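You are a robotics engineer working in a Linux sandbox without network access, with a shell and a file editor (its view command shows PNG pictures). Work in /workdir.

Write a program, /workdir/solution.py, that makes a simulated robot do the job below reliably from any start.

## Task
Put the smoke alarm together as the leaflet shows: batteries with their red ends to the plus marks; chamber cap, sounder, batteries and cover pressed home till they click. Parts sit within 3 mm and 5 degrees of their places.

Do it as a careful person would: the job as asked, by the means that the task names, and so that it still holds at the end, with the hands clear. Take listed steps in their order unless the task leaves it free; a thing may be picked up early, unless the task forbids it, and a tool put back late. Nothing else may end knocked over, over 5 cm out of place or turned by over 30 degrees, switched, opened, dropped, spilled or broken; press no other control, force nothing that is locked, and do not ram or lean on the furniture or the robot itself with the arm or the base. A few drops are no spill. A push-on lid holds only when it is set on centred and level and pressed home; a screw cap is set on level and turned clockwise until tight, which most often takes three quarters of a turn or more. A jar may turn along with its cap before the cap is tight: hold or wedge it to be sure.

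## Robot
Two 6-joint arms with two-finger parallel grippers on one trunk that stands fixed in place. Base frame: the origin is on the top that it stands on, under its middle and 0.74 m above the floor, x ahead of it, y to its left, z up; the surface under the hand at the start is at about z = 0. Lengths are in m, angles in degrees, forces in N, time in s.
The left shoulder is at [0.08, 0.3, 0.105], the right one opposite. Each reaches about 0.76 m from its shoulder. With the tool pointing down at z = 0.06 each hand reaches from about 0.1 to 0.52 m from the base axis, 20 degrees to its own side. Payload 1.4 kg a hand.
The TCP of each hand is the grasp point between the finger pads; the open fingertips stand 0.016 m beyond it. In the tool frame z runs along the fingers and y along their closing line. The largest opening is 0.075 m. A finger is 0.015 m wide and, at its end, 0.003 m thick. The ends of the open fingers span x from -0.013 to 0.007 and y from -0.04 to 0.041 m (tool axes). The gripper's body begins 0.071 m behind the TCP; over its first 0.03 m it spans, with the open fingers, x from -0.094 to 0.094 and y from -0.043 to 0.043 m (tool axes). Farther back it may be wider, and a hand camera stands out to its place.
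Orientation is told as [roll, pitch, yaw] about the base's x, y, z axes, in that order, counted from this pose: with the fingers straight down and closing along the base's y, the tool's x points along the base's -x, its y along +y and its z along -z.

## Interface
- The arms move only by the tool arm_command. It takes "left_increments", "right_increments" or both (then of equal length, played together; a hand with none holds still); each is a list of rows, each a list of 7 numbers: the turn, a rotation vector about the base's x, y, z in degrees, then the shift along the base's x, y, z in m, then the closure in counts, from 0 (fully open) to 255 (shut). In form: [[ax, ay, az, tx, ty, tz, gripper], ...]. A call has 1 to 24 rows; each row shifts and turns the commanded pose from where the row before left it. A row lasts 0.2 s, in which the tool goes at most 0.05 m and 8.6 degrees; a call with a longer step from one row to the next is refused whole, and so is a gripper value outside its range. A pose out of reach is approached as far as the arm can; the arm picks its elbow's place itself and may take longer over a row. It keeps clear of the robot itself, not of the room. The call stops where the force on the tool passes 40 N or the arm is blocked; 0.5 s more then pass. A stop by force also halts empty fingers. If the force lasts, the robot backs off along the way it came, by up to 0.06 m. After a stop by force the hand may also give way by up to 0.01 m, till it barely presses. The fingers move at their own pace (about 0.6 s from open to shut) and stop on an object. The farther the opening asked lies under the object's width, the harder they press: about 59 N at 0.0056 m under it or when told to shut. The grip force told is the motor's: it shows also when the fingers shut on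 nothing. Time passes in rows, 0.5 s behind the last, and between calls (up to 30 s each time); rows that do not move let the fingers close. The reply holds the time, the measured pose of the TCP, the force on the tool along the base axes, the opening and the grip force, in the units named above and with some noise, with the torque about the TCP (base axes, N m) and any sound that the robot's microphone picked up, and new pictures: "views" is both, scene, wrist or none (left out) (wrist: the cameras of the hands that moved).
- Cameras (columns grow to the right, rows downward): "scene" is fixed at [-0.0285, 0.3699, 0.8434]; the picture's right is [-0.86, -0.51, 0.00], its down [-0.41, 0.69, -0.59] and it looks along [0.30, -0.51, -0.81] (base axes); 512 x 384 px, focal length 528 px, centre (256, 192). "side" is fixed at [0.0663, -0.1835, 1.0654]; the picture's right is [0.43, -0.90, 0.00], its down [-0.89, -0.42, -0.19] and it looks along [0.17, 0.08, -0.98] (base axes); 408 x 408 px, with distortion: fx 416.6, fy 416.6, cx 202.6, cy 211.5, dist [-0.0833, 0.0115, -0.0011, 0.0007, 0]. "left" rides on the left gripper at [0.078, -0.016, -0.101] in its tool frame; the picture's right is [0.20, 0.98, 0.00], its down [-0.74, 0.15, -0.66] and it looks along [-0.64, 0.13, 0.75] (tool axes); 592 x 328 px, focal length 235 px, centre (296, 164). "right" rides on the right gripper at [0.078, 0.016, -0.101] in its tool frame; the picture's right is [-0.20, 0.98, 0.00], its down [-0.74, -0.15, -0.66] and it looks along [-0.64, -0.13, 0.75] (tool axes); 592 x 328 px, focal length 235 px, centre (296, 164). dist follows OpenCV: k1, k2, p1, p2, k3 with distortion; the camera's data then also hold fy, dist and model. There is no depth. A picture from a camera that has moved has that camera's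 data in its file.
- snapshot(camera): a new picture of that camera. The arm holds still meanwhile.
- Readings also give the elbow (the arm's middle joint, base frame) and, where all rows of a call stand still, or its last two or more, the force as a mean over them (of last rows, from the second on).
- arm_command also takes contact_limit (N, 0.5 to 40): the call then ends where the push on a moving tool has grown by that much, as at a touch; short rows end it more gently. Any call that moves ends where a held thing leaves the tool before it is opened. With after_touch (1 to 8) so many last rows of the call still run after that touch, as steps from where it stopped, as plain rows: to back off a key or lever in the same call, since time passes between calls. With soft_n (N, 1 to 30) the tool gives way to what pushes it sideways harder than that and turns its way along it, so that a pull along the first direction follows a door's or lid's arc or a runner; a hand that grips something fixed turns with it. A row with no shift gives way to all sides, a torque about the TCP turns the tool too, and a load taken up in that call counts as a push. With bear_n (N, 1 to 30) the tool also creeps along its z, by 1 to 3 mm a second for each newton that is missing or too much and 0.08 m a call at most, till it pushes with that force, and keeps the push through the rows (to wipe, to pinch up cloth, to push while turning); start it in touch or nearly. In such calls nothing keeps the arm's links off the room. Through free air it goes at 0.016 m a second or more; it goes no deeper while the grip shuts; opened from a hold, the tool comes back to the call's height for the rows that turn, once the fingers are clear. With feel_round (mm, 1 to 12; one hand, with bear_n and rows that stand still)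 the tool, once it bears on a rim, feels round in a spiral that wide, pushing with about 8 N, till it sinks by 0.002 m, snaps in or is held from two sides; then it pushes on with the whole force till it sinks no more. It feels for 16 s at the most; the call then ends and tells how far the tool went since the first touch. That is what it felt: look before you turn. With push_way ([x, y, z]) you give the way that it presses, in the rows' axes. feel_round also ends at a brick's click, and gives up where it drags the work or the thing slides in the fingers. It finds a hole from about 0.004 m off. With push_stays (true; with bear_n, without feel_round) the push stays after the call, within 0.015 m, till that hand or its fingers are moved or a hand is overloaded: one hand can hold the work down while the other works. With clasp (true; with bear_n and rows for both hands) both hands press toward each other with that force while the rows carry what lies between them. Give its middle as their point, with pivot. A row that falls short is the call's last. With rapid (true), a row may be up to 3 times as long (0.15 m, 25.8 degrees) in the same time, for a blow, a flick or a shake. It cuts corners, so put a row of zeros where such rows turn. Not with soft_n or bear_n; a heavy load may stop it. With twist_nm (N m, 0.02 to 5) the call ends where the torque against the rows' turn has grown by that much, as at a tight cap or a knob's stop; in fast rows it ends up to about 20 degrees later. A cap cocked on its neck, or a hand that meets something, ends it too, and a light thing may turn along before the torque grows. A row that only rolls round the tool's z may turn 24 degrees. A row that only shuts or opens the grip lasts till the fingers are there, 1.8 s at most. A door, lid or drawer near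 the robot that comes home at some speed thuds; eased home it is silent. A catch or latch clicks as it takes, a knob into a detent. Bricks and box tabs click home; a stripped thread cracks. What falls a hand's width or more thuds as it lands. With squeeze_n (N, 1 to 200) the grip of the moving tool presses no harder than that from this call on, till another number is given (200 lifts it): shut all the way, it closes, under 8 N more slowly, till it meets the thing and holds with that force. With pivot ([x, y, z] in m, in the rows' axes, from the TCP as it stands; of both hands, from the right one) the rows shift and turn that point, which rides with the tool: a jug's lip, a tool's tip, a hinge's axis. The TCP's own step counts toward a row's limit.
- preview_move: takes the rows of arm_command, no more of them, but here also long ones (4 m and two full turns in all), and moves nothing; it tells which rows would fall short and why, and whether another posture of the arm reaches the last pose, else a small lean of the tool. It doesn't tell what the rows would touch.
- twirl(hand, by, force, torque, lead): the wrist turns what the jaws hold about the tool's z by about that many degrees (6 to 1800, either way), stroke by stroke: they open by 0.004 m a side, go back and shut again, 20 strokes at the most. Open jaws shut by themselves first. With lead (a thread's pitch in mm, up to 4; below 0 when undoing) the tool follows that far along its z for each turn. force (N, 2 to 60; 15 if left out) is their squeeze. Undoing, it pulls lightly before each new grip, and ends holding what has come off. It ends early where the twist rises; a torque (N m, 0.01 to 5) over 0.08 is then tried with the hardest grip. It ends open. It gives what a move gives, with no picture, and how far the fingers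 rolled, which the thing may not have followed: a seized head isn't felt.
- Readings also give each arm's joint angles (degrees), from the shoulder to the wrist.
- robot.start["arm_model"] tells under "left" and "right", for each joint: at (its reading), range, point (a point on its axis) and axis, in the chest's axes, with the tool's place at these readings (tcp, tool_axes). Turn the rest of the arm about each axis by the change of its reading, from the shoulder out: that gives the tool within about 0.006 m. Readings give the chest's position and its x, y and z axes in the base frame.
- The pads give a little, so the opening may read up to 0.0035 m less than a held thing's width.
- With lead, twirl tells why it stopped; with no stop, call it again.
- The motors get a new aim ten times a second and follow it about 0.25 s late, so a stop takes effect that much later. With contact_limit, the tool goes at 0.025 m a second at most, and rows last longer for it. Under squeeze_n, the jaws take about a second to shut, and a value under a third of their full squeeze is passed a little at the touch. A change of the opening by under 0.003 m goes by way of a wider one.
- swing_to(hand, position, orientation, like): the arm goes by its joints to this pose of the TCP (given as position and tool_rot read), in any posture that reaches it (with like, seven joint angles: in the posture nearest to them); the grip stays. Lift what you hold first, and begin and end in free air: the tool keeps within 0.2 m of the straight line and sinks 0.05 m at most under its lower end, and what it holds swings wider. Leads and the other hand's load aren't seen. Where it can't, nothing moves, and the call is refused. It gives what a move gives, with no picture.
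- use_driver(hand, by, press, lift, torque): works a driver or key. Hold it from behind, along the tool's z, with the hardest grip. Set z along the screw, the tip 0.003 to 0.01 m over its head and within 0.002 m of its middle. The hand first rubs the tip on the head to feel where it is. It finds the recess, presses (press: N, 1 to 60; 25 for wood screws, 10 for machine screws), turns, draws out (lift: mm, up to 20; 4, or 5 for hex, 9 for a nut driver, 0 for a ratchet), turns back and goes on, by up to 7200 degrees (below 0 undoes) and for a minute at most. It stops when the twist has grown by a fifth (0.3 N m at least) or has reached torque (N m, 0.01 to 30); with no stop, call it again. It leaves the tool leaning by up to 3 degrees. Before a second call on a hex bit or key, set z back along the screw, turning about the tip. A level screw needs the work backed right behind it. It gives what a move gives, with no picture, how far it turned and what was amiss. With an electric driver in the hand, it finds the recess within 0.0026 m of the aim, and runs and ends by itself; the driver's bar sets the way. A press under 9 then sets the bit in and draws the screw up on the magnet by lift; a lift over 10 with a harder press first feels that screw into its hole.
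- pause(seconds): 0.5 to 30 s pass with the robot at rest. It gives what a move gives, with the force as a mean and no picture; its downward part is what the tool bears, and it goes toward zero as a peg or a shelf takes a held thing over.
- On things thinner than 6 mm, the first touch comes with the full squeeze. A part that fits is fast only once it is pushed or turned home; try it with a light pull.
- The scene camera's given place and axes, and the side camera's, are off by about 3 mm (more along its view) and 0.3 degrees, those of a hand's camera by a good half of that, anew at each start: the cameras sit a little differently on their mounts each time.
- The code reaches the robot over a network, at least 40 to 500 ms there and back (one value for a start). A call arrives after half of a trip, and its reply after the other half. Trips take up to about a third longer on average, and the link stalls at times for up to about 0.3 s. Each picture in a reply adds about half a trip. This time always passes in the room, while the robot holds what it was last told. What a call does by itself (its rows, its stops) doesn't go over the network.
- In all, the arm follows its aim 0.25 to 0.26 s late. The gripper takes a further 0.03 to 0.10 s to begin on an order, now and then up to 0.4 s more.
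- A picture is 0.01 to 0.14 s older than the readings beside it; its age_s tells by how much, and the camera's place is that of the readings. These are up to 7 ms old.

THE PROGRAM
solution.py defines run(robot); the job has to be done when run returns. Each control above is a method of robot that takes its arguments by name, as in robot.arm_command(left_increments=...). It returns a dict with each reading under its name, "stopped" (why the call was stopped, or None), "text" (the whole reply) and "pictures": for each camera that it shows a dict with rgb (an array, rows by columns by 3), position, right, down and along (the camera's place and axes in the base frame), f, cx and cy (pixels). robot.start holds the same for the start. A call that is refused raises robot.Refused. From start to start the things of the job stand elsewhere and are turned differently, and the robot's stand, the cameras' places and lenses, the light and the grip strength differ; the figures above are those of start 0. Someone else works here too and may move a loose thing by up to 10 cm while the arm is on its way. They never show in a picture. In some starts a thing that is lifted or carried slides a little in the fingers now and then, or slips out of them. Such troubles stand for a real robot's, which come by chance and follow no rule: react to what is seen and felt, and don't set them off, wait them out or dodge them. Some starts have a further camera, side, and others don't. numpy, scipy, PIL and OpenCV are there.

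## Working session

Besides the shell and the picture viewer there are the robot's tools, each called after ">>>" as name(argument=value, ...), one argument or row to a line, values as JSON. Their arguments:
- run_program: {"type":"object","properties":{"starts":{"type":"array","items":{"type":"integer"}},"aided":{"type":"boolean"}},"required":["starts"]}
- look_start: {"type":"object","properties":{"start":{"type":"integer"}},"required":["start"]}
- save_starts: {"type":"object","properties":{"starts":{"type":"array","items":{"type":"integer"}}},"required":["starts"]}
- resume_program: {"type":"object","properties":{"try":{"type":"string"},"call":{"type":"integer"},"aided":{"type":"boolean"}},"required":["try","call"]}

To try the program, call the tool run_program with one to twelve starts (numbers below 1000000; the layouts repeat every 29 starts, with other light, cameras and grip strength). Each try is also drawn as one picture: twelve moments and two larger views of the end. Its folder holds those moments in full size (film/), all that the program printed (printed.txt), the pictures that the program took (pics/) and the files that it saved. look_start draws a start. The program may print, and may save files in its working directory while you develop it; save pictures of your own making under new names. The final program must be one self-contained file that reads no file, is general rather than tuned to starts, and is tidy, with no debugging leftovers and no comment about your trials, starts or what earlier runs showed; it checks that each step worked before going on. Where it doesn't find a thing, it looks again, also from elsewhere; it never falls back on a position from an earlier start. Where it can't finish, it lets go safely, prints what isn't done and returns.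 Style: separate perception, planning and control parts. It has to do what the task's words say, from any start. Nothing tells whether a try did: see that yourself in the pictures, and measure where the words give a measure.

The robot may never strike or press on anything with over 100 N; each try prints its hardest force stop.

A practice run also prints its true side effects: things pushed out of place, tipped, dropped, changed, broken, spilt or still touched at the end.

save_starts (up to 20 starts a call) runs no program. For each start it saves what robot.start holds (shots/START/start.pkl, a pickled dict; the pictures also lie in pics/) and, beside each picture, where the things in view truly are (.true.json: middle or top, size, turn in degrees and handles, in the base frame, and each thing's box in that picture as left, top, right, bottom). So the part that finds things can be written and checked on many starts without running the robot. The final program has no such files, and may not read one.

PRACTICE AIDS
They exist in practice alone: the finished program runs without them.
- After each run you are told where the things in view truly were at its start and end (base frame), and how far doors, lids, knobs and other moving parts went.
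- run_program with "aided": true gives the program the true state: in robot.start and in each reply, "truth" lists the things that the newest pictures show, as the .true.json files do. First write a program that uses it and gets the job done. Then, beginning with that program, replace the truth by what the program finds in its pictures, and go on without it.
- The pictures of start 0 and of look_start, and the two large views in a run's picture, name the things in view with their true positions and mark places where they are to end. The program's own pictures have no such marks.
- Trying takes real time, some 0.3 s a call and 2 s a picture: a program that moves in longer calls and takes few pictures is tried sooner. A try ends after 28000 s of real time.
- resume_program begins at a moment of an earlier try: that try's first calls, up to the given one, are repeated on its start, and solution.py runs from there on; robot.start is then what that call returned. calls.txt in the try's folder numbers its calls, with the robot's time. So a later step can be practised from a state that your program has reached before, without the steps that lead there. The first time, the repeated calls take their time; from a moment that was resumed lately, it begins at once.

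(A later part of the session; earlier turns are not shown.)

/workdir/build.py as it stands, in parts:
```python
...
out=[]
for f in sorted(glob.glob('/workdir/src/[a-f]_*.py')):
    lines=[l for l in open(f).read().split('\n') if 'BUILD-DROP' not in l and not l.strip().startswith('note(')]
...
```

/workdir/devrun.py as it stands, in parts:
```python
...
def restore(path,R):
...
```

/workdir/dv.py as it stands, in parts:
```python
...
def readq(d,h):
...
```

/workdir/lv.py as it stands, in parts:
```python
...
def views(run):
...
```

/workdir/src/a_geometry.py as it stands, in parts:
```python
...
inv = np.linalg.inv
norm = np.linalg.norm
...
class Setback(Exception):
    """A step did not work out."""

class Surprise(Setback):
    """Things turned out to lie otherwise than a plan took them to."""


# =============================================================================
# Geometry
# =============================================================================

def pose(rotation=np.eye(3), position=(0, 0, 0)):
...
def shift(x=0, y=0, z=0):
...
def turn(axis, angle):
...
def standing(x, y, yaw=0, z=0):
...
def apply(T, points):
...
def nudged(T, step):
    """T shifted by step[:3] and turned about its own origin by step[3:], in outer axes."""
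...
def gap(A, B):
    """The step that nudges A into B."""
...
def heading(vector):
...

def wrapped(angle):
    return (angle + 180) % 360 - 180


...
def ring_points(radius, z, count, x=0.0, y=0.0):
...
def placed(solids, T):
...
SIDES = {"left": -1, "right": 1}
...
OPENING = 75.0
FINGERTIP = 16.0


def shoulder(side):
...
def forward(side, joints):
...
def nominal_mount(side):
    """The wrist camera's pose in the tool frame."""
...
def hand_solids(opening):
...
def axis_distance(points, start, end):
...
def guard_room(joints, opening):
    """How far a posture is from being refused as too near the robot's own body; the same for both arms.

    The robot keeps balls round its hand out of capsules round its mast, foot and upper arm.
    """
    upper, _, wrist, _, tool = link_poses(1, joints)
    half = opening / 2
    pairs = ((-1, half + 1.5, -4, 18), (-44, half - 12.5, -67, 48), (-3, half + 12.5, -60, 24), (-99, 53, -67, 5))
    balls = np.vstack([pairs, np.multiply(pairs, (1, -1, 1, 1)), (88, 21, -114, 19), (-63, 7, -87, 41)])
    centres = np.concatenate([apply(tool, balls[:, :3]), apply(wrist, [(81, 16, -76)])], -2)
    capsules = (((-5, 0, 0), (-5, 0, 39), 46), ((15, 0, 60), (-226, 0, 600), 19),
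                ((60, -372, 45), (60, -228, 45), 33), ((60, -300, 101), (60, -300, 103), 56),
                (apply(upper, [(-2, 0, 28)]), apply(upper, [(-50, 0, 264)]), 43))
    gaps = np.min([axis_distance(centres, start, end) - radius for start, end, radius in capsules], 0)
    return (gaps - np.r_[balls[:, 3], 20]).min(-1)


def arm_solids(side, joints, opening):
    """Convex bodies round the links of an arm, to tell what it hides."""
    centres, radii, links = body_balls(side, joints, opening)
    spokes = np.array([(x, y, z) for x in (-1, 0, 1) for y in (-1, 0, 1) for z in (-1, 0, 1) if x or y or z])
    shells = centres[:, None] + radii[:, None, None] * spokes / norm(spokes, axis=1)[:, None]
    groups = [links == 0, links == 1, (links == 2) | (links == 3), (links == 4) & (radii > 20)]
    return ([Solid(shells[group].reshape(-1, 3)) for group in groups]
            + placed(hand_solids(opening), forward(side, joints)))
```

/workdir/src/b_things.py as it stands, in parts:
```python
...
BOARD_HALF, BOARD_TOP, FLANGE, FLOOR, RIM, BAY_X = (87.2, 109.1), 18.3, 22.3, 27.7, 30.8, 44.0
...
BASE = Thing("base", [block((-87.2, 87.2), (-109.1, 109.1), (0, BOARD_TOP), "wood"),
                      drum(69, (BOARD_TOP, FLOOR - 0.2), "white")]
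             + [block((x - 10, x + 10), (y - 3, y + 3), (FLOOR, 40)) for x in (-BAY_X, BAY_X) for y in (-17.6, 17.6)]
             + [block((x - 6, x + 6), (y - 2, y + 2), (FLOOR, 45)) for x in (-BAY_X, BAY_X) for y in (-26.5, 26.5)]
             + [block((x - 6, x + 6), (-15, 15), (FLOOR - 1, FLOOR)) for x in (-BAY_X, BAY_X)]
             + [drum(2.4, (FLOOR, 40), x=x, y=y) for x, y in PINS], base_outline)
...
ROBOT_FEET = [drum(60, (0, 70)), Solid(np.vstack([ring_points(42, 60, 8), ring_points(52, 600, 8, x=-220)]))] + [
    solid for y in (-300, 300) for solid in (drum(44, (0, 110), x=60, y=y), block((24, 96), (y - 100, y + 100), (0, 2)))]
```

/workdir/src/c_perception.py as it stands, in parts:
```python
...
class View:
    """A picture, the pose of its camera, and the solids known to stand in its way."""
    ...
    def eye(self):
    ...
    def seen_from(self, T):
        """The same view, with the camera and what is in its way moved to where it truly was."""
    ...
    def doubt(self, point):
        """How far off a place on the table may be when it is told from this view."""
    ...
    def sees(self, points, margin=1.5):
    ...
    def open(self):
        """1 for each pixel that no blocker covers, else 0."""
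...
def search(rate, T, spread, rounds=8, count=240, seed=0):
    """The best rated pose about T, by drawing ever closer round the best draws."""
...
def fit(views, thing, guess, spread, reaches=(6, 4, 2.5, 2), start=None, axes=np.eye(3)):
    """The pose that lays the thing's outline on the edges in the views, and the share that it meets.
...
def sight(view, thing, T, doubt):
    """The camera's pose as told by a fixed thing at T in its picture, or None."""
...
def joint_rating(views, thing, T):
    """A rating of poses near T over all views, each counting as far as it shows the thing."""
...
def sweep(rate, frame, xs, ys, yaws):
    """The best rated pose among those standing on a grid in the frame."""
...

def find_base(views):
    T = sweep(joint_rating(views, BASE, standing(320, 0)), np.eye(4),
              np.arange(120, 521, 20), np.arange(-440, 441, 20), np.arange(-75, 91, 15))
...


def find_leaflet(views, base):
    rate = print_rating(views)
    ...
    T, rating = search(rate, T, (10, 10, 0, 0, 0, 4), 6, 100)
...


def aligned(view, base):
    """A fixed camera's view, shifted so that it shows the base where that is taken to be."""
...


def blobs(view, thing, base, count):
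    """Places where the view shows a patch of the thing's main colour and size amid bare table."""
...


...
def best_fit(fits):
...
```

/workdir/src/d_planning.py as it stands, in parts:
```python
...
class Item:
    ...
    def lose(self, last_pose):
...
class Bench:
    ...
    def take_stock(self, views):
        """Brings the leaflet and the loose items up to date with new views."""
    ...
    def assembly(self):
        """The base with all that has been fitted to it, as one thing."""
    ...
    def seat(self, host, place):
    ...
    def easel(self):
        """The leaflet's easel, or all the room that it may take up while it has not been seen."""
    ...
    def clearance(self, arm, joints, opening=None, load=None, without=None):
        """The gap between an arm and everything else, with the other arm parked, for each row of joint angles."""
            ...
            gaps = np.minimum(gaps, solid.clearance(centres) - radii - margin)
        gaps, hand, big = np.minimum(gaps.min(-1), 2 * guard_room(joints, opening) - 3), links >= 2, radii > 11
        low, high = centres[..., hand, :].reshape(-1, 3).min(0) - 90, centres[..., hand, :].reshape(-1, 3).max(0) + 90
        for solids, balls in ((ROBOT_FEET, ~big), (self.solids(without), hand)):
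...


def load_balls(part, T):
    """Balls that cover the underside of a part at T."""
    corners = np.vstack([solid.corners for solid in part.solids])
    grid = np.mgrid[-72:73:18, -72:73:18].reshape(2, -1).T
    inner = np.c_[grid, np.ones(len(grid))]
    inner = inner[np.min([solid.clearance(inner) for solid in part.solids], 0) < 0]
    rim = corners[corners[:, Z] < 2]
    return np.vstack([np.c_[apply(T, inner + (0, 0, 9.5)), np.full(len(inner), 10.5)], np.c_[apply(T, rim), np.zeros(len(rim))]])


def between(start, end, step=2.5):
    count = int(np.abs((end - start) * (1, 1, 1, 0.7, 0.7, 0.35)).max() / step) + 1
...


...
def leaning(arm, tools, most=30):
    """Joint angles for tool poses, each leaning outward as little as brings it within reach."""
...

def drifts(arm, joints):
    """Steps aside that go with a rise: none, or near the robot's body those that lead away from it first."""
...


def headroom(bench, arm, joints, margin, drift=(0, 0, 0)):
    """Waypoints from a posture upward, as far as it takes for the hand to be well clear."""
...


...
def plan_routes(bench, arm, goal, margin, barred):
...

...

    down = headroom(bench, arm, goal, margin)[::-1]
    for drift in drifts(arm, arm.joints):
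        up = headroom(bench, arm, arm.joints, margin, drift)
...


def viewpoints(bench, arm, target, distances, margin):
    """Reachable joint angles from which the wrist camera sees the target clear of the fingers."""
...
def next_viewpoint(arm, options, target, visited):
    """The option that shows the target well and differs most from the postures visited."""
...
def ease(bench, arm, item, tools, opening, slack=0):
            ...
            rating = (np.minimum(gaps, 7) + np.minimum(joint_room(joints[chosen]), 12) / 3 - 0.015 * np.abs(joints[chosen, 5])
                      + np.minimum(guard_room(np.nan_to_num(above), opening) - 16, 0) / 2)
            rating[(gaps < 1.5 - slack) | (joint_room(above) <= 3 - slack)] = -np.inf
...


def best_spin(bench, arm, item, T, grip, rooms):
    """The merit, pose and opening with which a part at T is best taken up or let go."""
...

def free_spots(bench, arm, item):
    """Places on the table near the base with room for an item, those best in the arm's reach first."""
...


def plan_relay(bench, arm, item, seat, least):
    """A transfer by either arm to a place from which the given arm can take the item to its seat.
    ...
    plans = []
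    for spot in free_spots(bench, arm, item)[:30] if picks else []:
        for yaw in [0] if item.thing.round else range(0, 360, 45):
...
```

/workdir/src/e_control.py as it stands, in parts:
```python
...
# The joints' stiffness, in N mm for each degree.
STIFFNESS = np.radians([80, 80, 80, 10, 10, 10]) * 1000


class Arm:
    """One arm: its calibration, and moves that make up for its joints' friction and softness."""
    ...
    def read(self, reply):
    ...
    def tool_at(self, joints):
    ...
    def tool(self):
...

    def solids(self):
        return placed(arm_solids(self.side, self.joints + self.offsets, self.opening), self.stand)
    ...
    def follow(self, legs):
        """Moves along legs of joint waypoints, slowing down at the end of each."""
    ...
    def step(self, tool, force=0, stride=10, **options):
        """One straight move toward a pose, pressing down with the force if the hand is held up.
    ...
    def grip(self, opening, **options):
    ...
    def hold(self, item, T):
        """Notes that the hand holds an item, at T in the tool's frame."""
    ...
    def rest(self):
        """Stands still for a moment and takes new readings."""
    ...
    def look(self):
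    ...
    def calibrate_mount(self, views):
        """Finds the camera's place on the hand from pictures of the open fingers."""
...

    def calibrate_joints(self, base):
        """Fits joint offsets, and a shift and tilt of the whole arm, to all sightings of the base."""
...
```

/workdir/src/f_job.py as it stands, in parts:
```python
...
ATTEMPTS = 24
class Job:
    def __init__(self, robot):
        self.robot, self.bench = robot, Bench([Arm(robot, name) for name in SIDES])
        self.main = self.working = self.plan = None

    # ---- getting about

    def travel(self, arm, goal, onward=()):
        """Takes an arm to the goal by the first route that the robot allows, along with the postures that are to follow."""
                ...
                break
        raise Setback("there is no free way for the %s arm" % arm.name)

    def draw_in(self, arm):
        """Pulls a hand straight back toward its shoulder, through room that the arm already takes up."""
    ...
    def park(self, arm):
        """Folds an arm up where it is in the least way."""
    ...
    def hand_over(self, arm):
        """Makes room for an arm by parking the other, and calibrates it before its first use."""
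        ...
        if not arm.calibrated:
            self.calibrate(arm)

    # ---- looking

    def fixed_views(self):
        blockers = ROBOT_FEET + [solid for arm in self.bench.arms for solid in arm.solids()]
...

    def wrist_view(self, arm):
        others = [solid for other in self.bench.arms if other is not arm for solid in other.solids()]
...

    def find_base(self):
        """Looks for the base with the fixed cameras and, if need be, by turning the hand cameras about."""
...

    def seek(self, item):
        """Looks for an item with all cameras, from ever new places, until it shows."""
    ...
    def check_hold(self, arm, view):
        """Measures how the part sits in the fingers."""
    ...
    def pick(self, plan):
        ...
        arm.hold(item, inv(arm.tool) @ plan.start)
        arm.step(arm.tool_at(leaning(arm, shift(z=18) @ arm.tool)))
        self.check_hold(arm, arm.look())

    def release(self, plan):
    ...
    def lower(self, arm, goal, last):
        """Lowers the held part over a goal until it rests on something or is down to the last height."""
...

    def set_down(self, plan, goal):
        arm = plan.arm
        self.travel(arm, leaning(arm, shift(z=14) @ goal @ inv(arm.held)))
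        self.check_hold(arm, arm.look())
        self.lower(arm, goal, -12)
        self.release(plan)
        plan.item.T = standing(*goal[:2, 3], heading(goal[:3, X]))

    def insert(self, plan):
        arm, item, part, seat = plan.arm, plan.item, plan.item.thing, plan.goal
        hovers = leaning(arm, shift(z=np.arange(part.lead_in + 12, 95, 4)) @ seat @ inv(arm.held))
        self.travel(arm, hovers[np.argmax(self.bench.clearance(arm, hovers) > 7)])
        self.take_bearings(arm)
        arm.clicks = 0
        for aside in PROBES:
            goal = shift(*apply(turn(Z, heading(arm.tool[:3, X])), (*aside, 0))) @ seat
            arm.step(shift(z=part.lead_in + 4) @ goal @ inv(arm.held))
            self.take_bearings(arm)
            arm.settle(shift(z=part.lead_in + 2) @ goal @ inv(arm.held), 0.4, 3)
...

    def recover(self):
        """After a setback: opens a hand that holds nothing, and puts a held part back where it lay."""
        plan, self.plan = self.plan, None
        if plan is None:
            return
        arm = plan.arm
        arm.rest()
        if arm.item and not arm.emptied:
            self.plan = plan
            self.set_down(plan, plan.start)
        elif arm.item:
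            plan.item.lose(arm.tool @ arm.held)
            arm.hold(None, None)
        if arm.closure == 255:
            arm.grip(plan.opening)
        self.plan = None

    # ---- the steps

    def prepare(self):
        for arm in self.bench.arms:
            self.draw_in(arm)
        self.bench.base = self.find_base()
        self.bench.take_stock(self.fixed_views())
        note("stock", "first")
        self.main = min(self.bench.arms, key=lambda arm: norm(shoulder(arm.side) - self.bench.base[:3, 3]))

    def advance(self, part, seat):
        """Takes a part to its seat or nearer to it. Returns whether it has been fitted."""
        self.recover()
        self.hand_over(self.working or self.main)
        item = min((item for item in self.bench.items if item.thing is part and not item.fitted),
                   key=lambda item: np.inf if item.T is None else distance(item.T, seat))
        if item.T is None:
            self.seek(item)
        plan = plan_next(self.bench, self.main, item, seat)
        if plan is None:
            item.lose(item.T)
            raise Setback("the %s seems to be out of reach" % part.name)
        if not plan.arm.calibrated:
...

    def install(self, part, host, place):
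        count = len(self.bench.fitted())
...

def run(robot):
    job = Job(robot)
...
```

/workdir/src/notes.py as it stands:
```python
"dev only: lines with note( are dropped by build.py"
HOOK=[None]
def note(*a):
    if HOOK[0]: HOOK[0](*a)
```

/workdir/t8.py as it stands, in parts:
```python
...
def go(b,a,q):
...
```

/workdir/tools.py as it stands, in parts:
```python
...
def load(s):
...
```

```bash
cd /workdir; for s in 17 46 48 140 142 143 144 116; do echo "== $s: $(tail -1 runs/027_start$s/dev.txt)"; grep -E "Setback|RELAY|!.*(stop|left the)" runs/027_start$s/dev.txt | cut -c1-200; done; echo; grep -B3 -A8 "left the tool" runs/0{19,2}*/dev.txt | grep -E "left the tool|hold|PLAN|look" | cut -c1-220 | head -50
```

```text
== 17: END calls 380 t 715.4 cpu 118.068319677
34 t=93 cpu=51 PLAN left circuit board RELAY from [-74. 353.  -0.] to [-140.  210.   -0.] merit 20.4 open 55 tips [  0. -32.  12.] cost 0.0
38 Setback: the circuit board is not where it was
106 t=242 cpu=72 PLAN left chamber cap RELAY from [ 62. 434.  -0.] to [-105.  175.   -0.] merit 21.9 open 62 tips [0.  0.  3.5] cost 0.0
273 t=520 cpu=104 PLAN right battery RELAY from [-185. -114.    0.] to [ -70. -315.    0.] merit 9.3 open 46 tips [ 0. 14.  4.] cost 11.2
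== 46: END calls 395 t 643.7 cpu 118.04586247
34 t=86 cpu=53 PLAN left circuit board RELAY from [-80. 354.   0.] to [-140.  210.   -0.] merit 20.4 open 55 tips [  0. -32.  12.] cost 0.0
126 t=247 cpu=71 PLAN left chamber cap RELAY from [ 56. 431.   0.] to [-175.  175.   -0.] merit 21.8 open 62 tips [0.  0.  3.5] cost 0.0
288 t=478 cpu=105 PLAN right battery RELAY from [-186. -121.   -0.] to [ -35. -315.   -0.] merit 6.6 open 46 tips [ 0. 14.  4.] cost 14.2
== 48: END calls 377 t 619.1 cpu 113.658985293
21 Setback: there is no free way for the right arm
37 t=93 cpu=56 PLAN left circuit board RELAY from [-174.  334.   -0.] to [-175.  140.   -0.] merit 18.6 open 55 tips [  0. -32.  12.] cost 2.0
224 t=392 cpu=91 PLAN right battery RELAY from [128. -50.   0.] to [  70. -175.    0.] merit 17.2 open 38 tips [ 0.  14.   2.5] cost 5.0
298 Setback: the battery is not where it was
== 140: END calls 395 t 637.1 cpu 86.603245077
97 t=169 cpu=37 PLAN left chamber cap RELAY from [100. 369.  -0.] to [-175.   70.   -0.] merit 21.9 open 62 tips [0.  0.  3.5] cost 0.0
255 t=423 cpu=67 PLAN right battery RELAY from [117. -75.   0.] to [  70. -245.    0.] merit 21.8 open 38 tips [0.  0.  2.5] cost 0.0
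== 142: END calls 382 t 591.8 cpu 80.265455448
225 t=361 cpu=56 PLAN right battery RELAY from [  52. -436.   -0.] to [-175. -210.   -0.] merit 21.7 open 38 tips [0.  0.  2.5] cost 0.0
== 143: END calls 325 t 510.8 cpu 77.190746392
234 t=363 cpu=67 PLAN right battery RELAY from [-160.  -34.    0.] to [-140.  175.    0.] merit 18.3 open 46 tips [  0. -14.   4.] cost 7.2
== 144: END calls 343 t 641.7 cpu 65.413438222
21 Setback: the circuit board lies otherwise than thought
130 t=260 cpu=42 PLAN left sounder RELAY from [121. 407.  -0.] to [-175.  175.   -0.] merit 21.9 open 54 tips [0. 0. 4.] cost 0.0
== 116: END calls 345 t 568.2 cpu 64.572439127
168 t=290 cpu=44 PLAN left plunger RELAY from [105. 200.  -0.] to [-70. 175.  -0.] merit 21.9 open 40 tips [ 0.  0. 22.] cost 0.0

runs/019_start4/dev.txt-269 look battery [ 0.32  0.52 -0.37 -0.02  0.06 -0.07] 0.94 
runs/019_start4/dev.txt-271 look battery [-0.33  0.52 -0.21 -0.04  0.09  0.29] 0.94 
runs/019_start4/dev.txt-275  hold [-0.31 -0.34 -0.17 -0.    0.14 -0.04] 1.00 at [ 2.85 -0.24 17.83] open 13.3 true [-186.2   30.8   25. ] yaw 21.0 tilt 1
runs/019_start4/dev.txt:   ! 276 arm_command stopped in row 10 (right hand): the held thing left the tool; the commanded pose is now the measured one ['stopped in row 10 (right hand): the held thing left the tool; the co
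runs/019_start4/dev.txt-280 t=416 cpu=62 PLAN right battery final from [-171.   29.   -0.] to [-44.   1.  30.] merit 8.6 open 38 tips [0.  0.  2.5] cost 3.0
runs/019_start4/dev.txt-282 look battery [-0.43  0.34  0.76 -0.    0.01  0.89] 0.97 
runs/019_start4/dev.txt-284 look battery [ 0.13  0.51  0.95 -0.03  0.12  0.08] 0.96 
runs/019_start4/dev.txt-286 look battery [-0.52  0.55 -0.65 -0.04  0.16  0.35] 0.96 
runs/019_start4/dev.txt-292  hold [ 0.34 -0.3  -0.11 -0.    0.51 -0.12] 0.95 at [ 3.07 -0.22 18.94] open 13.4 true [-165.2   25.8   25. ] yaw 15.0 tilt 105
runs/019_start4/dev.txt-294  hold [-0.11 -0.01 -0.29 -0.    0.36  0.13] 0.74 at [ 2.96 -0.23 18.65] open 13.4 true [-38.2  -3.9  60. ] yaw -89.0 tilt 105
runs/024_start5/dev.txt-296 look cover [-0.01  0.23  0.52 -0.16 -0.02  0.  ] 0.91 
runs/024_start5/dev.txt-298 look cover [ 1.04  0.58 -0.14 -0.05  0.06 -0.  ] 0.90 
runs/024_start5/dev.txt-304  hold [-1.22  0.8   0.52 -0.08 -0.06 -0.  ] 0.94 at [-6.37  0.49 57.25] open 52.2 true [-110.4 -345.3   41. ] yaw -123.0 tilt 0
runs/024_start5/dev.txt:   ! 305 arm_command stopped in row 7 (left hand): the held thing left the tool; the commanded pose is now the measured one ['stopped in row 7 (left hand): the held thing left the tool; the comman
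runs/024_start5/dev.txt-313 t=556 cpu=107 PLAN left cover final from [-107. -349.   -0.] to [ 0.  0. 22.] merit 18.9 open 75 tips [ 0.  0. 42.] cost 0.0
runs/024_start5/dev.txt-315 look cover [-4.15 -0.83  7.1  -1.03  0.38  0.  ] 0.92 
runs/024_start5/dev.txt-317 look cover [-2.01 -1.52  0.9  -0.32 -0.06  0.  ] 0.93 
runs/024_start5/dev.txt-319 look cover [ 0.03  0.11 -0.09  0.1  -0.16  0.  ] 0.94 
runs/024_start5/dev.txt-328  hold [ 0.56 -1.01 -0.13 -0.08  0.08 -0.  ] 0.99 at [ 2.5   0.57 56.55] open 52.6 true [-110.4 -353.3   41. ] yaw -124.0 tilt 1
```

```bash
cd /workdir; cp -r src src_ctx7; python3 - <<'EOF'
import re
def sub(path,a,b,count=1):
    s=open(path).read(); assert a in s,(path,a[:60]); open(path,'w').write(s.replace(a,b,count))
P='src/c_perception.py'
s=open(P).read()
old=s[s.index('def find_base(views):'):s.index('def find_leaflet')]
sub(P,old,'''def guess_base(views):
    """The pose on the table at which the colours of the views suit the base best."""
    ray = views[0].T[:3, Z]
    middle = np.clip((views[0].eye - ray * views[0].eye[Z] / min(ray[Z], -0.3))[:2], (200, -350), (450, 350))
    T = sweep(joint_rating(views, BASE, standing(*middle)), np.eye(4),
              np.arange(120, 521, 20), np.arange(-440, 441, 20), np.arange(-75, 91, 15))
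    return search(joint_rating(views, BASE, T), T, (15, 15, 0, 0, 0, 6), 6, 100)[0]


def find_base(views):
    """The pose of the base as views of one fixed camera show it, or None."""
    guess = guess_base(views)
    T, share = best_fit(fit(views, BASE, guess, (12, 12, 0.01, 0.01, 0.01, 5), (5, 3, 2, 2), guess @ turn(Z, yaw))
                        for yaw in (0, -4, 4, -8, 8))
    return T if share > 0.45 else None


def glimpse_base(view):
    """The rough pose of the base as the camera of an uncalibrated hand shows it, or None."""
    guess = guess_base([view])
    camera = sight(view, BASE, guess, 25)
    return None if camera is None else upright(view.T @ inv(camera) @ guess)


''')
s=open(P).read()
old=s[s.index('def aligned(view, base):'):s.index('def blobs')]
sub(P,old,'')
sub('src/a_geometry.py','''def wrapped(angle):
    return (angle + 180) % 360 - 180
''','''def upright(T):
    """The pose on the table that is nearest to T."""
    return standing(*T[:2, 3], heading(T[:3, X]))


def wrapped(angle):  # BUILD-DROP
    return (angle + 180) % 360 - 180  # BUILD-DROP
''')
E='src/e_control.py'
s=open(E).read()
old=s[s.index('    def calibrate_joints(self, base):'):]
sub(E,old,'''    def calibrate_joints(self, base, doubt):
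        """Fits joint offsets, and a shift and tilt of the whole arm, to all sightings of the base.

        Returns the pose of the base, which may lie off the given one by about the doubt.
        """
        joints, seen = (np.array(column) for column in zip(*self.sightings))
        spreads = np.outer(norm(seen[:, :3, 3], axis=1) / 200, (0.6, 0.6, 0.6, 0.2, 0.2, 0.2))
        foot = shift(*shoulder(self.side))

        def misses(unknowns):
            self.errors = unknowns[:11]
            self.stand = nudged(foot, np.r_[self.errors[6:], 0]) @ inv(foot)
            return np.r_[(gap(self.tool_at(joints) @ self.mount @ seen, base @ standing(*unknowns[11:])) / spreads).ravel(),
                         gap(self.tool_at(AHEAD), forward(self.side, AHEAD))[:2] / 3,
                         unknowns / (1, 2, 2, 4, 4, 4, 20, 20, 10, 0.8, 0.8, doubt, doubt, doubt / 5)]

        unknowns = least_squares(misses, np.r_[self.errors, 0, 0, 0], loss="soft_l1").x
        misses(unknowns)
        return base @ standing(*unknowns[11:])
''')
sub(E,'''STIFFNESS = np.radians([80, 80, 80, 10, 10, 10]) * 1000
''','''STIFFNESS = np.radians([80, 80, 80, 10, 10, 10]) * 1000
# With the hand straight ahead the fingertips are closest to where they are read to be.
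AHEAD = np.array([0, 20, 80, 80, 90, 0.0])
''')
EOF
cat > q9.py <<'EOF'
from devrun import *
import e_control
class RR: pass
E={}
for d in sorted(glob.glob('/workdir/runs/02[457]_start*')):
    sts=sorted(glob.glob(d+'/state_*.pkl'),key=lambda p:int(p.split('_')[-1][:-4]))
    if len(sts)<2: continue
    R=RR();R.start={}
    job,k=restore(sts[1].split('runs/')[1],R)
    B=job.bench.base
    L=pickle.load(open(d+'/log.pkl','rb'))
    t=[t for l in L if l['fitted'] and l['truth'] for t in l['truth'] if t['name']=='circuit board' and t['centre'][2]<.045]
    if not t: continue
    t=t[-1];TB=standing(1000*t['centre'][0],1000*t['centre'][1],t['yaw']+90)
    a=job.main;S=a.sightings
    for q in ((0,10,90,80,90,0),(0,20,80,80,90,0),(0,26,74,82,90,0),(0,-10,110,80,90,0),(0,0,90,90,90,0)):
        e_control.AHEAD=np.array(q,float);a.errors=np.zeros(11);b=B;o=[]
        for n in list(range(1,len(S)+1))+[len(S)]:
            a.sightings=S[:n];b=a.calibrate_joints(b,15);o.append(gap(TB,b)[[0,1,5]])
        E.setdefault(q,[]).append(o[:1]+o[-1:])
for q,v in E.items(): v=np.array(v);print(q,'first',v[:,0].mean(0),v[:,0].std(0),'last',v[:,1].mean(0),v[:,1].std(0),np.abs(v[:,1]).max(0))
EOF
cd tmp; python3 ../q9.py
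```

```text
(0, 10, 90, 80, 90, 0) first [-0.97  1.46 -0.07] [1.41 1.43 1.48] last [-0.97  0.83  0.16] [1.02 0.71 0.46] [3.18 2.25 1.13]
(0, 20, 80, 80, 90, 0) first [-0.94  1.46 -0.07] [1.4  1.42 1.48] last [-1.03  0.89  0.16] [1.03 0.69 0.46] [3.22 2.3  1.13]
(0, 26, 74, 82, 90, 0) first [-0.94  1.46 -0.07] [1.4  1.41 1.48] last [-1.11  0.94  0.16] [1.03 0.69 0.46] [3.24 2.34 1.13]
(0, -10, 110, 80, 90, 0) first [-0.99  1.46 -0.07] [1.4  1.44 1.48] last [-0.99  0.8   0.16] [1.03 0.72 0.47] [3.26 2.23 1.15]
(0, 0, 90, 90, 90, 0) first [-1.1   1.47 -0.07] [1.58 1.42 1.48] last [-1.35  0.62  0.16] [1.12 0.82 0.46] [3.25 2.06 1.14]
```

```bash
cd /workdir; cat > q10.py <<'EOF'
from devrun import *
boards=pickle.load(open('/workdir/tmp/boards.pkl','rb'))
for s in range(int(sys.argv[1]),29,2):
    S=load(s);ref=boards[s][0];o='%2d'%s
    for h in SIDES:
        q=readq(S,h);tool=forward(SIDES[h],q)
        v=View(S['pictures'][h],tool@nominal_mount(SIDES[h]),placed(hand_solids(75),tool))
        vis=v.sees(apply(ref,BASE.outline(apply(inv(ref),v.eye))[:,:3])).mean()
        t=time.process_time();T=glimpse_base(v)
        o+=' | %s vis %.2f %s %.1fs'%(h,vis,None if T is None else gap(ref,T)[[0,1,5]].round(),time.process_time()-t)
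    print(o,flush=True)
EOF
cd tmp; (python3 ../q10.py 0 > o0.txt & python3 ../q10.py 1 > o1.txt; wait); cat o0.txt o1.txt
```

```text
 0 | left vis 0.00 None 3.1s | right vis 0.02 None 2.7s
 2 | left vis 0.00 None 2.9s | right vis 0.13 None 3.0s
 4 | left vis 0.00 None 3.0s | right vis 0.23 None 2.8s
 6 | left vis 0.33 None 2.9s | right vis 0.00 None 2.8s
 8 | left vis 0.00 None 3.0s | right vis 0.12 None 3.0s
10 | left vis 0.34 None 2.9s | right vis 0.00 None 3.1s
12 | left vis 0.00 None 3.1s | right vis 0.00 None 2.9s
14 | left vis 0.00 None 3.0s | right vis 0.45 None 3.0s
16 | left vis 0.00 None 3.0s | right vis 0.37 None 2.9s
18 | left vis 0.00 None 3.0s | right vis 0.13 None 3.0s
20 | left vis 0.31 None 2.8s | right vis 0.00 None 2.7s
22 | left vis 0.00 None 2.9s | right vis 0.37 None 3.0s
24 | left vis 0.00 None 2.9s | right vis 0.14 None 3.0s
26 | left vis 0.02 None 2.8s | right vis 0.00 None 3.3s
28 | left vis 0.00 None 3.1s | right vis 0.39 None 3.2s
 1 | left vis 0.00 None 3.0s | right vis 0.14 None 2.9s
 3 | left vis 0.00 None 2.9s | right vis 0.39 None 2.9s
 5 | left vis 0.24 None 2.8s | right vis 0.00 None 2.9s
 7 | left vis 0.01 None 2.7s | right vis 0.00 None 2.9s
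 9 | left vis 0.00 None 2.6s | right vis 0.13 None 3.0s
11 | left vis 0.00 None 2.9s | right vis 0.43 None 2.9s
13 | left vis 0.00 None 3.2s | right vis 0.02 None 3.1s
15 | left vis 0.00 None 2.9s | right vis 0.13 None 3.0s
17 | left vis 0.00 None 2.9s | right vis 0.37 None 3.0s
19 | left vis 0.00 None 2.9s | right vis 0.21 None 3.0s
21 | left vis 0.00 None 2.9s | right vis 0.14 None 3.1s
23 | left vis 0.00 None 3.1s | right vis 0.43 None 2.9s
25 | left vis 0.00 None 3.0s | right vis 0.42 None 3.0s
27 | left vis 0.00 None 3.0s | right vis 0.29 None 3.0s
```

```bash
cd /workdir; cat > q10.py <<'EOF'
from devrun import *
boards=pickle.load(open('/workdir/tmp/boards.pkl','rb'))
def pic(f):
    p=json.load(open(f[:-4]+'.json'));p['rgb']=np.ascontiguousarray(cv2.imread(f)[...,::-1]);return p
for d in sorted(glob.glob('/workdir/runs/025_start*'))[int(sys.argv[1])::2]:
    s=int(d.split('start')[-1]);ref=boards[s%29][0];o='%2d'%s
    for f in sorted(glob.glob(d+'/pics/0[0-9][0-9]_*t.png'))[2:5]:
        h=f.split('_')[-1][:-4];v=View(pic(f));v.blockers=placed(hand_solids(75),v.T@inv(nominal_mount(SIDES[h])))
        vis=v.sees(apply(ref,BASE.outline(apply(inv(ref),v.eye))[:,:3])).mean()
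        G=guess_base([v]);T=glimpse_base(v)
        o+=' | vis %.2f %s %s'%(vis,gap(ref,G)[[0,1,5]].round(),None if T is None else gap(ref,T)[[0,1,5]].round())
    print(o,flush=True)
EOF
cd tmp; (python3 ../q10.py 0 > o0.txt & python3 ../q10.py 1 > o1.txt; wait); cat o0.txt o1.txt
```

```text
11 | vis 0.85 [-5. -2. 17.] [-6. -2.  6.] | vis 0.89 [ -0.  -6. -12.] [ 1. -4.  4.] | vis 0.82 [-12.   5.  36.] None
16 | vis 0.86 [ 2. 11. -2.] [ 1. 12.  1.] | vis 0.85 [-1. 10. -4.] [-1. 11.  0.] | vis 0.80 [ 3.  3. -3.] [2. 8. 1.]
18 | vis 0.88 [  3. -13.   4.] [ -1. -15.   1.] | vis 0.89 [  8. -16.  -1.] [  5. -15.   0.] | vis 0.80 [-2. -9. -4.] [  2. -10.  -0.]
21 | vis 0.87 [ -5. -10.  -0.] [ -9. -11.  -2.] | vis 0.91 [ -5. -14.   0.] [ -3. -11.  -1.] | vis 0.81 [-3. -4. -6.] [-2. -6. -1.]
23 | vis 0.84 [ -2.   1. -10.] [-3.  1. -1.] | vis 0.88 [ -2.   8. -12.] None | vis 0.82 [ 5. -9. 22.] None
 8 | vis 0.87 [ 2. -2.  1.] [-0. -6. -0.] | vis 0.88 [-1.  2.  1.] [ 0. -3. -1.] | vis 0.81 [ 4. -9. -3.] [-2. -5. -1.]
13 | vis 0.84 [-2.  6.  2.] [-6.  1.  1.] | vis 0.89 [-7. -3.  1.] [-4. -4.  1.] | vis 0.82 [ 2. -2. -0.] [-4.  0.  1.]
17 | vis 0.86 [10.  5. -5.] [ 8.  7. -0.] | vis 0.88 [ 4. 20. -4.] [-1.  9. -1.] | vis 0.78 [ 10. -14.  -3.] [ 1.  0. -2.]
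 2 | vis 0.87 [ 6.  8. -1.] [ 3.  6. -1.] | vis 0.88 [ 2.  7. -2.] [ 1.  5. -2.] | vis 0.82 [ 14.  10. -40.] None
22 | vis 0.87 [12. 10. -2.] [ 8.  9. -0.] | vis 0.88 [-3. 21. -1.] [-5. 13. -0.] | vis 0.79 [16. -4. 27.] None
 6 | vis 0.86 [10. -6.  0.] [ 6. -1. -2.] | vis 0.89 [  5. -17.   3.] [ 2. -2. -1.] | vis 0.79 [ 4.  3. -1.] [ 1.  3. -0.]
 9 | vis 0.88 [  2. -21.  -3.] [  2. -24.  -3.] | vis 0.92 [ -5. -20.  -4.] [  7. -17.  -3.] | vis 0.75 [  0. -15.  -8.] [  3. -18.  -3.]
```

```bash
cd /workdir; cat > ed.py <<'EOF'
def sub(path,a,b,count=1):
    path='/workdir/src/'+path
    s=open(path).read(); assert a in s,(path,a[:70]); open(path,'w').write(s.replace(a,b,count))
def span(path,a,b,new):
    path='/workdir/src/'+path
    s=open(path).read(); i=s.index(a); j=s.index(b,i) if b else len(s); open(path,'w').write(s[:i]+new+s[j:])
A,B,C,D,E,F='a_geometry.py b_things.py c_perception.py d_planning.py e_control.py f_job.py'.split()
EOF
python3 - <<'EOF'
from ed import *
sub(A,'''class Surprise(Setback):
    """Things turned out to lie otherwise than a plan took them to."""
''','''class Surprise(Setback):
    """Things turned out to lie otherwise than a plan took them to."""


class Blocked(Setback):
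    """An arm has no way to where it should go."""
''')
sub(A,'''FINGERTIP = 16.0
''','''FINGERTIP = 16.0
FOOT_AXIS = ((60, -372, 45), (60, -228, 45))
''')
sub(A,'''    capsules = (((-5, 0, 0), (-5, 0, 39), 46), ((15, 0, 60), (-226, 0, 600), 19),
                ((60, -372, 45), (60, -228, 45), 33), ((60, -300, 101), (60, -300, 103), 56),
                (apply(upper, [(-2, 0, 28)]), apply(upper, [(-50, 0, 264)]), 43))''','''    capsules = (((-5, 0, 0), (-5, 0, 39), 46), ((15, 0, 60), (-226, 0, 600), 19), (*FOOT_AXIS, 33),
                ((60, -300, 101), (60, -300, 103), 56), (apply(upper, [(-2, 0, 28)]), apply(upper, [(-50, 0, 264)]), 43))''')
sub(A,'''def arm_solids(''','''def foot_room(points):
    """How far points are from the rounded bulk of the nearer arm's foot, which overhangs the table."""
    return axis_distance(np.where([0, 1, 0], -np.abs(points), points), *FOOT_AXIS) - 42


def arm_solids(''')
span(C,'def glimpse_base','def find_leaflet','''def glimpse_base(view):
    """The rough pose of the base as the camera of an uncalibrated hand shows it, or None."""
    for guess in guess_base([view]) @ turn(Z, np.array([0, -20, 20, -40, 40])):
        camera = sight(view, BASE, guess, 25)
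        if camera is not None:
            return upright(view.T @ inv(camera) @ guess)


''')
sub(D,'''        gaps, hand, big = np.minimum(gaps.min(-1), 2 * guard_room(joints, opening) - 3), links >= 2, radii > 11
''','''        gaps, hand, big = np.minimum(gaps.min(-1), 2 * arm.body_room(joints, opening, load) - 3), links >= 2, radii > 11
''')
sub(E,'''    def solids(self):''','''    def body_room(self, joints, opening=None, load=None):
        """How far the hand and its load are from the robot's own body."""
        load = self.load if load is None else load
        rooms = foot_room(apply(self.tool_at(joints), load[:, :3])) - load[:, 3]
        return np.minimum(guard_room(joints, self.opening if opening is None else opening), rooms.min(-1, initial=99))

    def solids(self):''')
span(D,'def load_balls','def between','''def load_balls(part, T):
    """Balls that cover the underside of a part at T, and points all over the rest of it."""
    grid = np.mgrid[-72:73:18, -72:73:18].reshape(2, -1).T
    inner = np.c_[grid, np.ones(len(grid))]
    inner = inner[np.min([solid.clearance(inner) for solid in part.solids], 0) < 0]
    hull = part.corners[ConvexHull(part.corners).vertices]
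    points = np.vstack([hull[hull[:, Z] < 3], hull[hull[:, Z] >= 3][::3]])
    return np.vstack([np.c_[apply(T, inner + (0, 0, 9.5)), np.full(len(inner), 10.5)], np.c_[apply(T, points), np.zeros(len(points))]])


''')
span(D,'def drifts','def headroom','''def drifts(bench, arm):
    """Steps aside that go with a rise, best first: none, unless that leads along the robot's body."""
    steps = np.vstack([(0, 0, 18)] + [ring_points(radius, 18, 8) for radius in (9, 20, 36)])
    paths = leaning(arm, pose(position=steps[:, None] * np.linspace(0, 1, 6)[:, None]) @ arm.tool)
    gaps = bench.clearance(arm, np.nan_to_num(paths))
    merit = np.minimum(np.nan_to_num(arm.body_room(paths)), 14).mean(1) - 0.04 * norm(steps[:, :2], axis=1)
    merit += np.minimum(gaps.min(1) - min(gaps[0, 0] - 1, 6), 0)
    return steps[np.argsort(-merit)[:5]] * (1, 1, 0)


''')
sub(D,'for drift in drifts(arm, arm.joints):','for drift in drifts(bench, arm):')
sub(D,'np.minimum(guard_room(np.nan_to_num(above), opening) - 16, 0) / 2)','np.minimum(guard_room(np.nan_to_num(above), opening) - 16, 0))')
span(D,'def free_spots','def plan_relay','''def free_spots(bench, arm, item, origin):
    """Places on the table near the base with room for an item, those best in the arm's reach and nearest the origin first."""
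    x, y = (axis.ravel() for axis in np.meshgrid(np.arange(-280, 141, 35), np.arange(-420, 421, 35)))
    spots = apply(bench.base, np.c_[x, y, np.full(len(x), 3)])
    room = np.min([solid.clearance(spots) for solid in bench.solids(item) + ROBOT_FEET + [bench.easel()]], 0) - item.thing.radius
    cost = (np.abs(norm((spots - shoulder(arm.side))[:, :2], axis=1) - 300) + 0.4 * norm(spots - origin[:3, 3], axis=1)
            - 2 * np.minimum(room, 40))
    return [spot[:2] for spot, free in zip(spots[np.argsort(cost)], room[np.argsort(cost)]) if free > 15]


def resting_places(bench, plan):
    """Poses in which a held part can be put down, the handiest first."""
    places = [plan.start] + [standing(*spot, yaw) for spot in free_spots(bench, plan.arm, plan.item, plan.start)[:5]
                             for yaw in ([0] if plan.item.thing.round else (0, 90, 180, 270))]
    choices = [best_spin(bench, plan.arm, plan.item, T @ inv(plan.grip.swing), plan.grip, (7,)) for T in places]
    return [T @ plan.grip.swing for merit, T, _ in sorted(choices, key=lambda choice: -min(choice[0], 9)) if merit > -np.inf]


''')
sub(D,'free_spots(bench, arm, item)[:30]','free_spots(bench, arm, item, item.T)[:30]')
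# job
sub(F,'''        self.main = self.working = self.plan = None
''','''        self.main = self.working = self.plan = None
        self.corrections = {name: np.eye(4) for name in robot.start["pictures"] if name not in SIDES}
''')
sub(F,'''raise Setback("there is no free way''','''raise Blocked("there is no free way''')
span(F,'    def fixed_views','    def wrist_view','''    def fixed_views(self, pictures=None):
        """A view from each fixed camera: of the given pictures, or of new ones."""
        blockers = ROBOT_FEET + [solid for arm in self.bench.arms for solid in arm.solids()]
        views = [View((pictures or self.robot.snapshot(camera=name)["pictures"])[name]) for name in self.corrections]
        return [View(view.picture, correction @ view.T, blockers) for view, correction in zip(views, self.corrections.values())]

''')
span(F,'    def find_base(self):','    def seek','''    def glimpse_base(self):
        """Looks for the base by turning the hand cameras about."""
        for spin in (0, -45, 45, -90, 90):
            for arm in self.bench.arms:
                arm.follow([[arm.joints, np.r_[arm.joints[:5], spin]]])
                base = glimpse_base(self.wrist_view(arm))
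                arm.follow([[arm.joints, arm.home]])
                if base is not None:
                    return base
        raise Setback("the base of the alarm cannot be seen")

    def calibrate(self, arm):
        """Looks at the base from several sides to learn where the hand and its camera truly are.

        The main arm thereby also tells where the base is. Returns the views.
        """
        bench, views, visited = self.bench, [], []
        doubt = 15 if arm is self.main else 0.01
        arm.grip(OPENING)
        while len(arm.sightings) < 4 or not views:
            target = apply(bench.base, (0, 0, FLOOR))
            options = viewpoints(bench, arm, target, (190, 230, 280, 350, 450), 15 if arm.sightings else 30)
            if len(views) > 8 or not len(options):
                raise Setback("the %s camera cannot make out the base" % arm.name)
            self.travel(arm, next_viewpoint(arm, options, target, visited))
            views.append(self.wrist_view(arm))
            visited.append(arm.joints)
            camera = sight(views[-1], bench.assembly(), bench.base, 8 if arm.sightings else 25)
            if camera is not None:
                arm.sightings.append((arm.joints, inv(camera) @ bench.base))
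                bench.base = arm.calibrate_joints(bench.base, doubt)
        arm.calibrate_mount(views)
        bench.base, arm.calibrated = arm.calibrate_joints(bench.base, doubt), True
        note("calibrated", arm.name, arm.errors, bench.base[:2, 3], heading(bench.base[:3, X]))
        return [view.seen_from(arm.tool_at(joints) @ arm.mount) for view, joints in zip(views, visited)]

''')
sub(F,'''            self.calibrate(arm)

''','''            self.bench.take_stock(self.calibrate(arm))

''')
sub(F,'''        arm.step(arm.tool_at(leaning(arm, shift(z=18) @ arm.tool)))
''','''        arm.step(arm.tool_at(leaning(arm, shift(*drifts(self.bench, arm)[0] + (0, 0, 18)) @ arm.tool)))
''')
span(F,'    def set_down','    def insert','''    def set_down(self, plan, goal):
        arm = plan.arm
        self.travel(arm, leaning(arm, shift(z=14) @ goal @ inv(arm.held)))
        self.check_hold(arm, arm.look())
        self.lower(arm, goal, -12)
        self.release(plan)
        plan.item.T = upright(goal)

    def put_aside(self, plan):
        """Puts a held part down where there is room for it or, with no way there, on what is under it."""
        arm = plan.arm
        for goal in resting_places(self.bench, plan)[:4]:
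            with suppress(Blocked):
                return self.set_down(plan, goal)
        self.lower(arm, shift(z=-(arm.tool @ arm.held)[Z, 3]) @ arm.tool @ arm.held, -12)
        self.release(plan)

''')
sub(A,'import re\n','import re\nfrom contextlib import suppress\n')
span(F,'    def recover','    def advance','''    def recover(self):
        """After a setback: puts down a part that is held, and opens a hand that holds nothing."""
        plan = self.plan
        if plan is None:
            return
        arm = plan.arm
        arm.rest()
        if arm.emptied:
            plan.item.lose(arm.tool @ arm.held)
            arm.hold(None, None)
        if arm.item:
            self.put_aside(plan)
        if arm.closure == 255:
            arm.grip(plan.opening)
        self.plan = None

    # ---- the steps

    def prepare(self):
        """Draws the arms in, finds the base and the other things, and calibrates the arm that is nearer to the base."""
        bench, earlier = self.bench, self.fixed_views(self.robot.start["pictures"])
        for arm in bench.arms:
            self.draw_in(arm)
        views = self.fixed_views()
        told = [find_base(pair) for pair in zip(earlier, views)]
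        bench.base = next((base for base in told if base is not None), None)
        if bench.base is None:
            bench.base = self.glimpse_base()
        bench.leaflet = find_leaflet(views, bench.base)
        self.main = self.working = min(bench.arms, key=lambda arm: norm(shoulder(arm.side) - bench.base[:3, 3]))
        close_views = self.persist(lambda: self.calibrate(self.main), 4, "the arm could not be calibrated")
        for name, base in zip(self.corrections, told):
            if base is not None:
                self.corrections[name] = shift(*(bench.base - base)[:3, 3])
        bench.take_stock([View(view.picture, correction @ view.T, view.blockers)
                          for view, correction in zip(views, self.corrections.values())] + close_views)
        note("stock", "first")

''')
span(F,'    def install','def run(','''    def persist(self, action, attempts, complaint):
        """Repeats an action, whatever goes wrong in it, until it gives a result."""
        for _ in range(attempts):
            try:
                result = action()
                if result:
                    return result
            except Exception as trouble:
                print("Setback: %s." % trouble)
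                note("Setback:", trouble, "" if isinstance(trouble, Setback) else __import__("traceback").format_exc())
        raise Setback(complaint)

    def install(self, part, host, place):
        self.persist(lambda: self.advance(part, self.bench.seat(host, place)), ATTEMPTS, "the %s could not be fitted" % part.name)

    def withdraw(self):
        """Lets go of whatever is held and takes the hand clear."""
        self.recover()
        if self.working:
            self.park(self.working)
        return True

    def finish(self):
        try:
            self.persist(self.withdraw, 4, "the hand could not be taken clear")
        except Setback as setback:
            print("Stopped: %s." % setback)
            for arm in self.bench.arms:
                arm.grip(min(arm.opening + 10, OPENING))


''')
sub(F,'''        self.hand_over(self.working or self.main)
''','')
EOF
grep -n "def advance" -A32 src/f_job.py; cat t8.py
```

```text
307:    def advance(self, part, seat):
308-        """Takes a part to its seat or nearer to it. Returns whether it has been fitted."""
309-        self.recover()
310-        item = min((item for item in self.bench.items if item.thing is part and not item.fitted),
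311-                   key=lambda item: np.inf if item.T is None else distance(item.T, seat))
312-        if item.T is None:
313-            self.seek(item)
314-        plan = plan_next(self.bench, self.main, item, seat)
315-        if plan is None:
316-            item.lose(item.T)
317-            raise Setback("the %s seems to be out of reach" % part.name)
318-        if not plan.arm.calibrated:
319-            self.hand_over(plan.arm)
320-            return False
321-        self.hand_over(plan.arm)
322-        self.plan = plan
323-        note("plan", plan)
324-        try:
325-            self.pick(plan)
326-            if plan.final:
327-                self.insert(plan)
328-            else:
329-                self.set_down(plan, plan.goal)
330-        except Setback as setback:
331-            if not isinstance(setback, Surprise):
332-                item.failures.append(plan.arm.solve((plan.goal if plan.arm.item else plan.start) @ plan.grip.T))
333-            raise
334-        self.plan = None
335-        return item.fitted
336-
337-    def persist(self, action, attempts, complaint):
338-        """Repeats an action, whatever goes wrong in it, until it gives a result."""
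339-        for _ in range(attempts):
"planner dry run over layouts: python3 t8.py s1 s2 ..."
from dv import *
from f_job import *
B=pickle.load(open('tmp/boards.pkl','rb'))
ALL=dict(NAMES);ALL['battery rest']=BATTERY_REST
class Rb: pass
def setup(s):
    r=Rb();r.start=load(s);job=Job(r);b=job.bench;b.base=B[s][0];b.leaflet=B[s][1]
    for t in truth(s):
        if t['name']=='leaflet': b.leaflet=standing(1000*t['centre'][0],1000*t['centre'][1],t['yaw']+90)
        if t['name'] in ALL:
            it=next((i for i in b.items if i.thing is ALL[t['name']] and i.T is None),None)
            if it: it.T=tpose(t)
    for a in b.arms: a.home=a.joints=a.solve(shift(*shoulder(a.side)[:2])@turn(Z,-15*a.side)@shift(150,0,130)@DOWN)
    return job,b,min(b.arms,key=lambda a:norm(shoulder(a.side)-b.base[:3,3]))
def go(b,a,q):
    if next(plan_routes(b,a,q,14,[]),None) is None: raise Setback('no route')
    a.joints=q
def dry(s):
    job,b,m=setup(s);out=[];t0=time.time()
    for part,host,place in STEPS:
        seat=b.seat(host,place)
        its=[i for i in b.items if i.thing is part and not i.fitted and i.T is not None]
        if not its: out.append('no '+part.name);continue
        it=min(its,key=lambda i:distance(i.T,seat))
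        try:
            for k in range(4):
                p=plan_next(b,m,it,seat)
                if p is None: raise Setback("out of reach")
                a=p.arm
                out.append('%s%s:%.0f'%(part.name.split()[-1][:3],'' if p.final else '>RELAY-'+a.name,p.merit))
                a.opening=p.opening;go(b,a,leaning(a,shift(z=CRUISE+4-p.grip.tips[Z])@p.start@p.grip.T))
                a.joints=leaning(a,shift(z=18)@p.start@p.grip.T);a.opening=p.grip.width;it.T=None;a.hold(it,inv(p.grip.T)@p.grip.swing)
                if p.final:
                    hv=leaning(a,shift(z=np.arange(part.lead_in+12,95,4))@p.goal@inv(p.grip.swing)@p.grip.T);go(b,a,hv[np.argmax(b.clearance(a,hv)>7)])
                else: go(b,a,leaning(a,shift(z=14)@p.goal@inv(p.grip.swing)@p.grip.T))
                a.hold(None,None);it.T=p.goal;a.joints=leaning(a,shift(z=part.height+12-p.grip.tips[Z])@p.goal@inv(p.grip.swing)@p.grip.T)
                if a is not m: go(b,a,a.home)
                if p.final: break
        except Setback as e: out.append('!!! %s %s'%(e,it.T[:3,3] if it.T is not None else ''));a.hold(None,None)
        it.T=seat;it.fitted=True
    print(s,m.name,'%.0fs'%(time.time()-t0),*out,flush=True)
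if __name__=='__main__':
    for s in sys.argv[1:]: dry(int(s))
```

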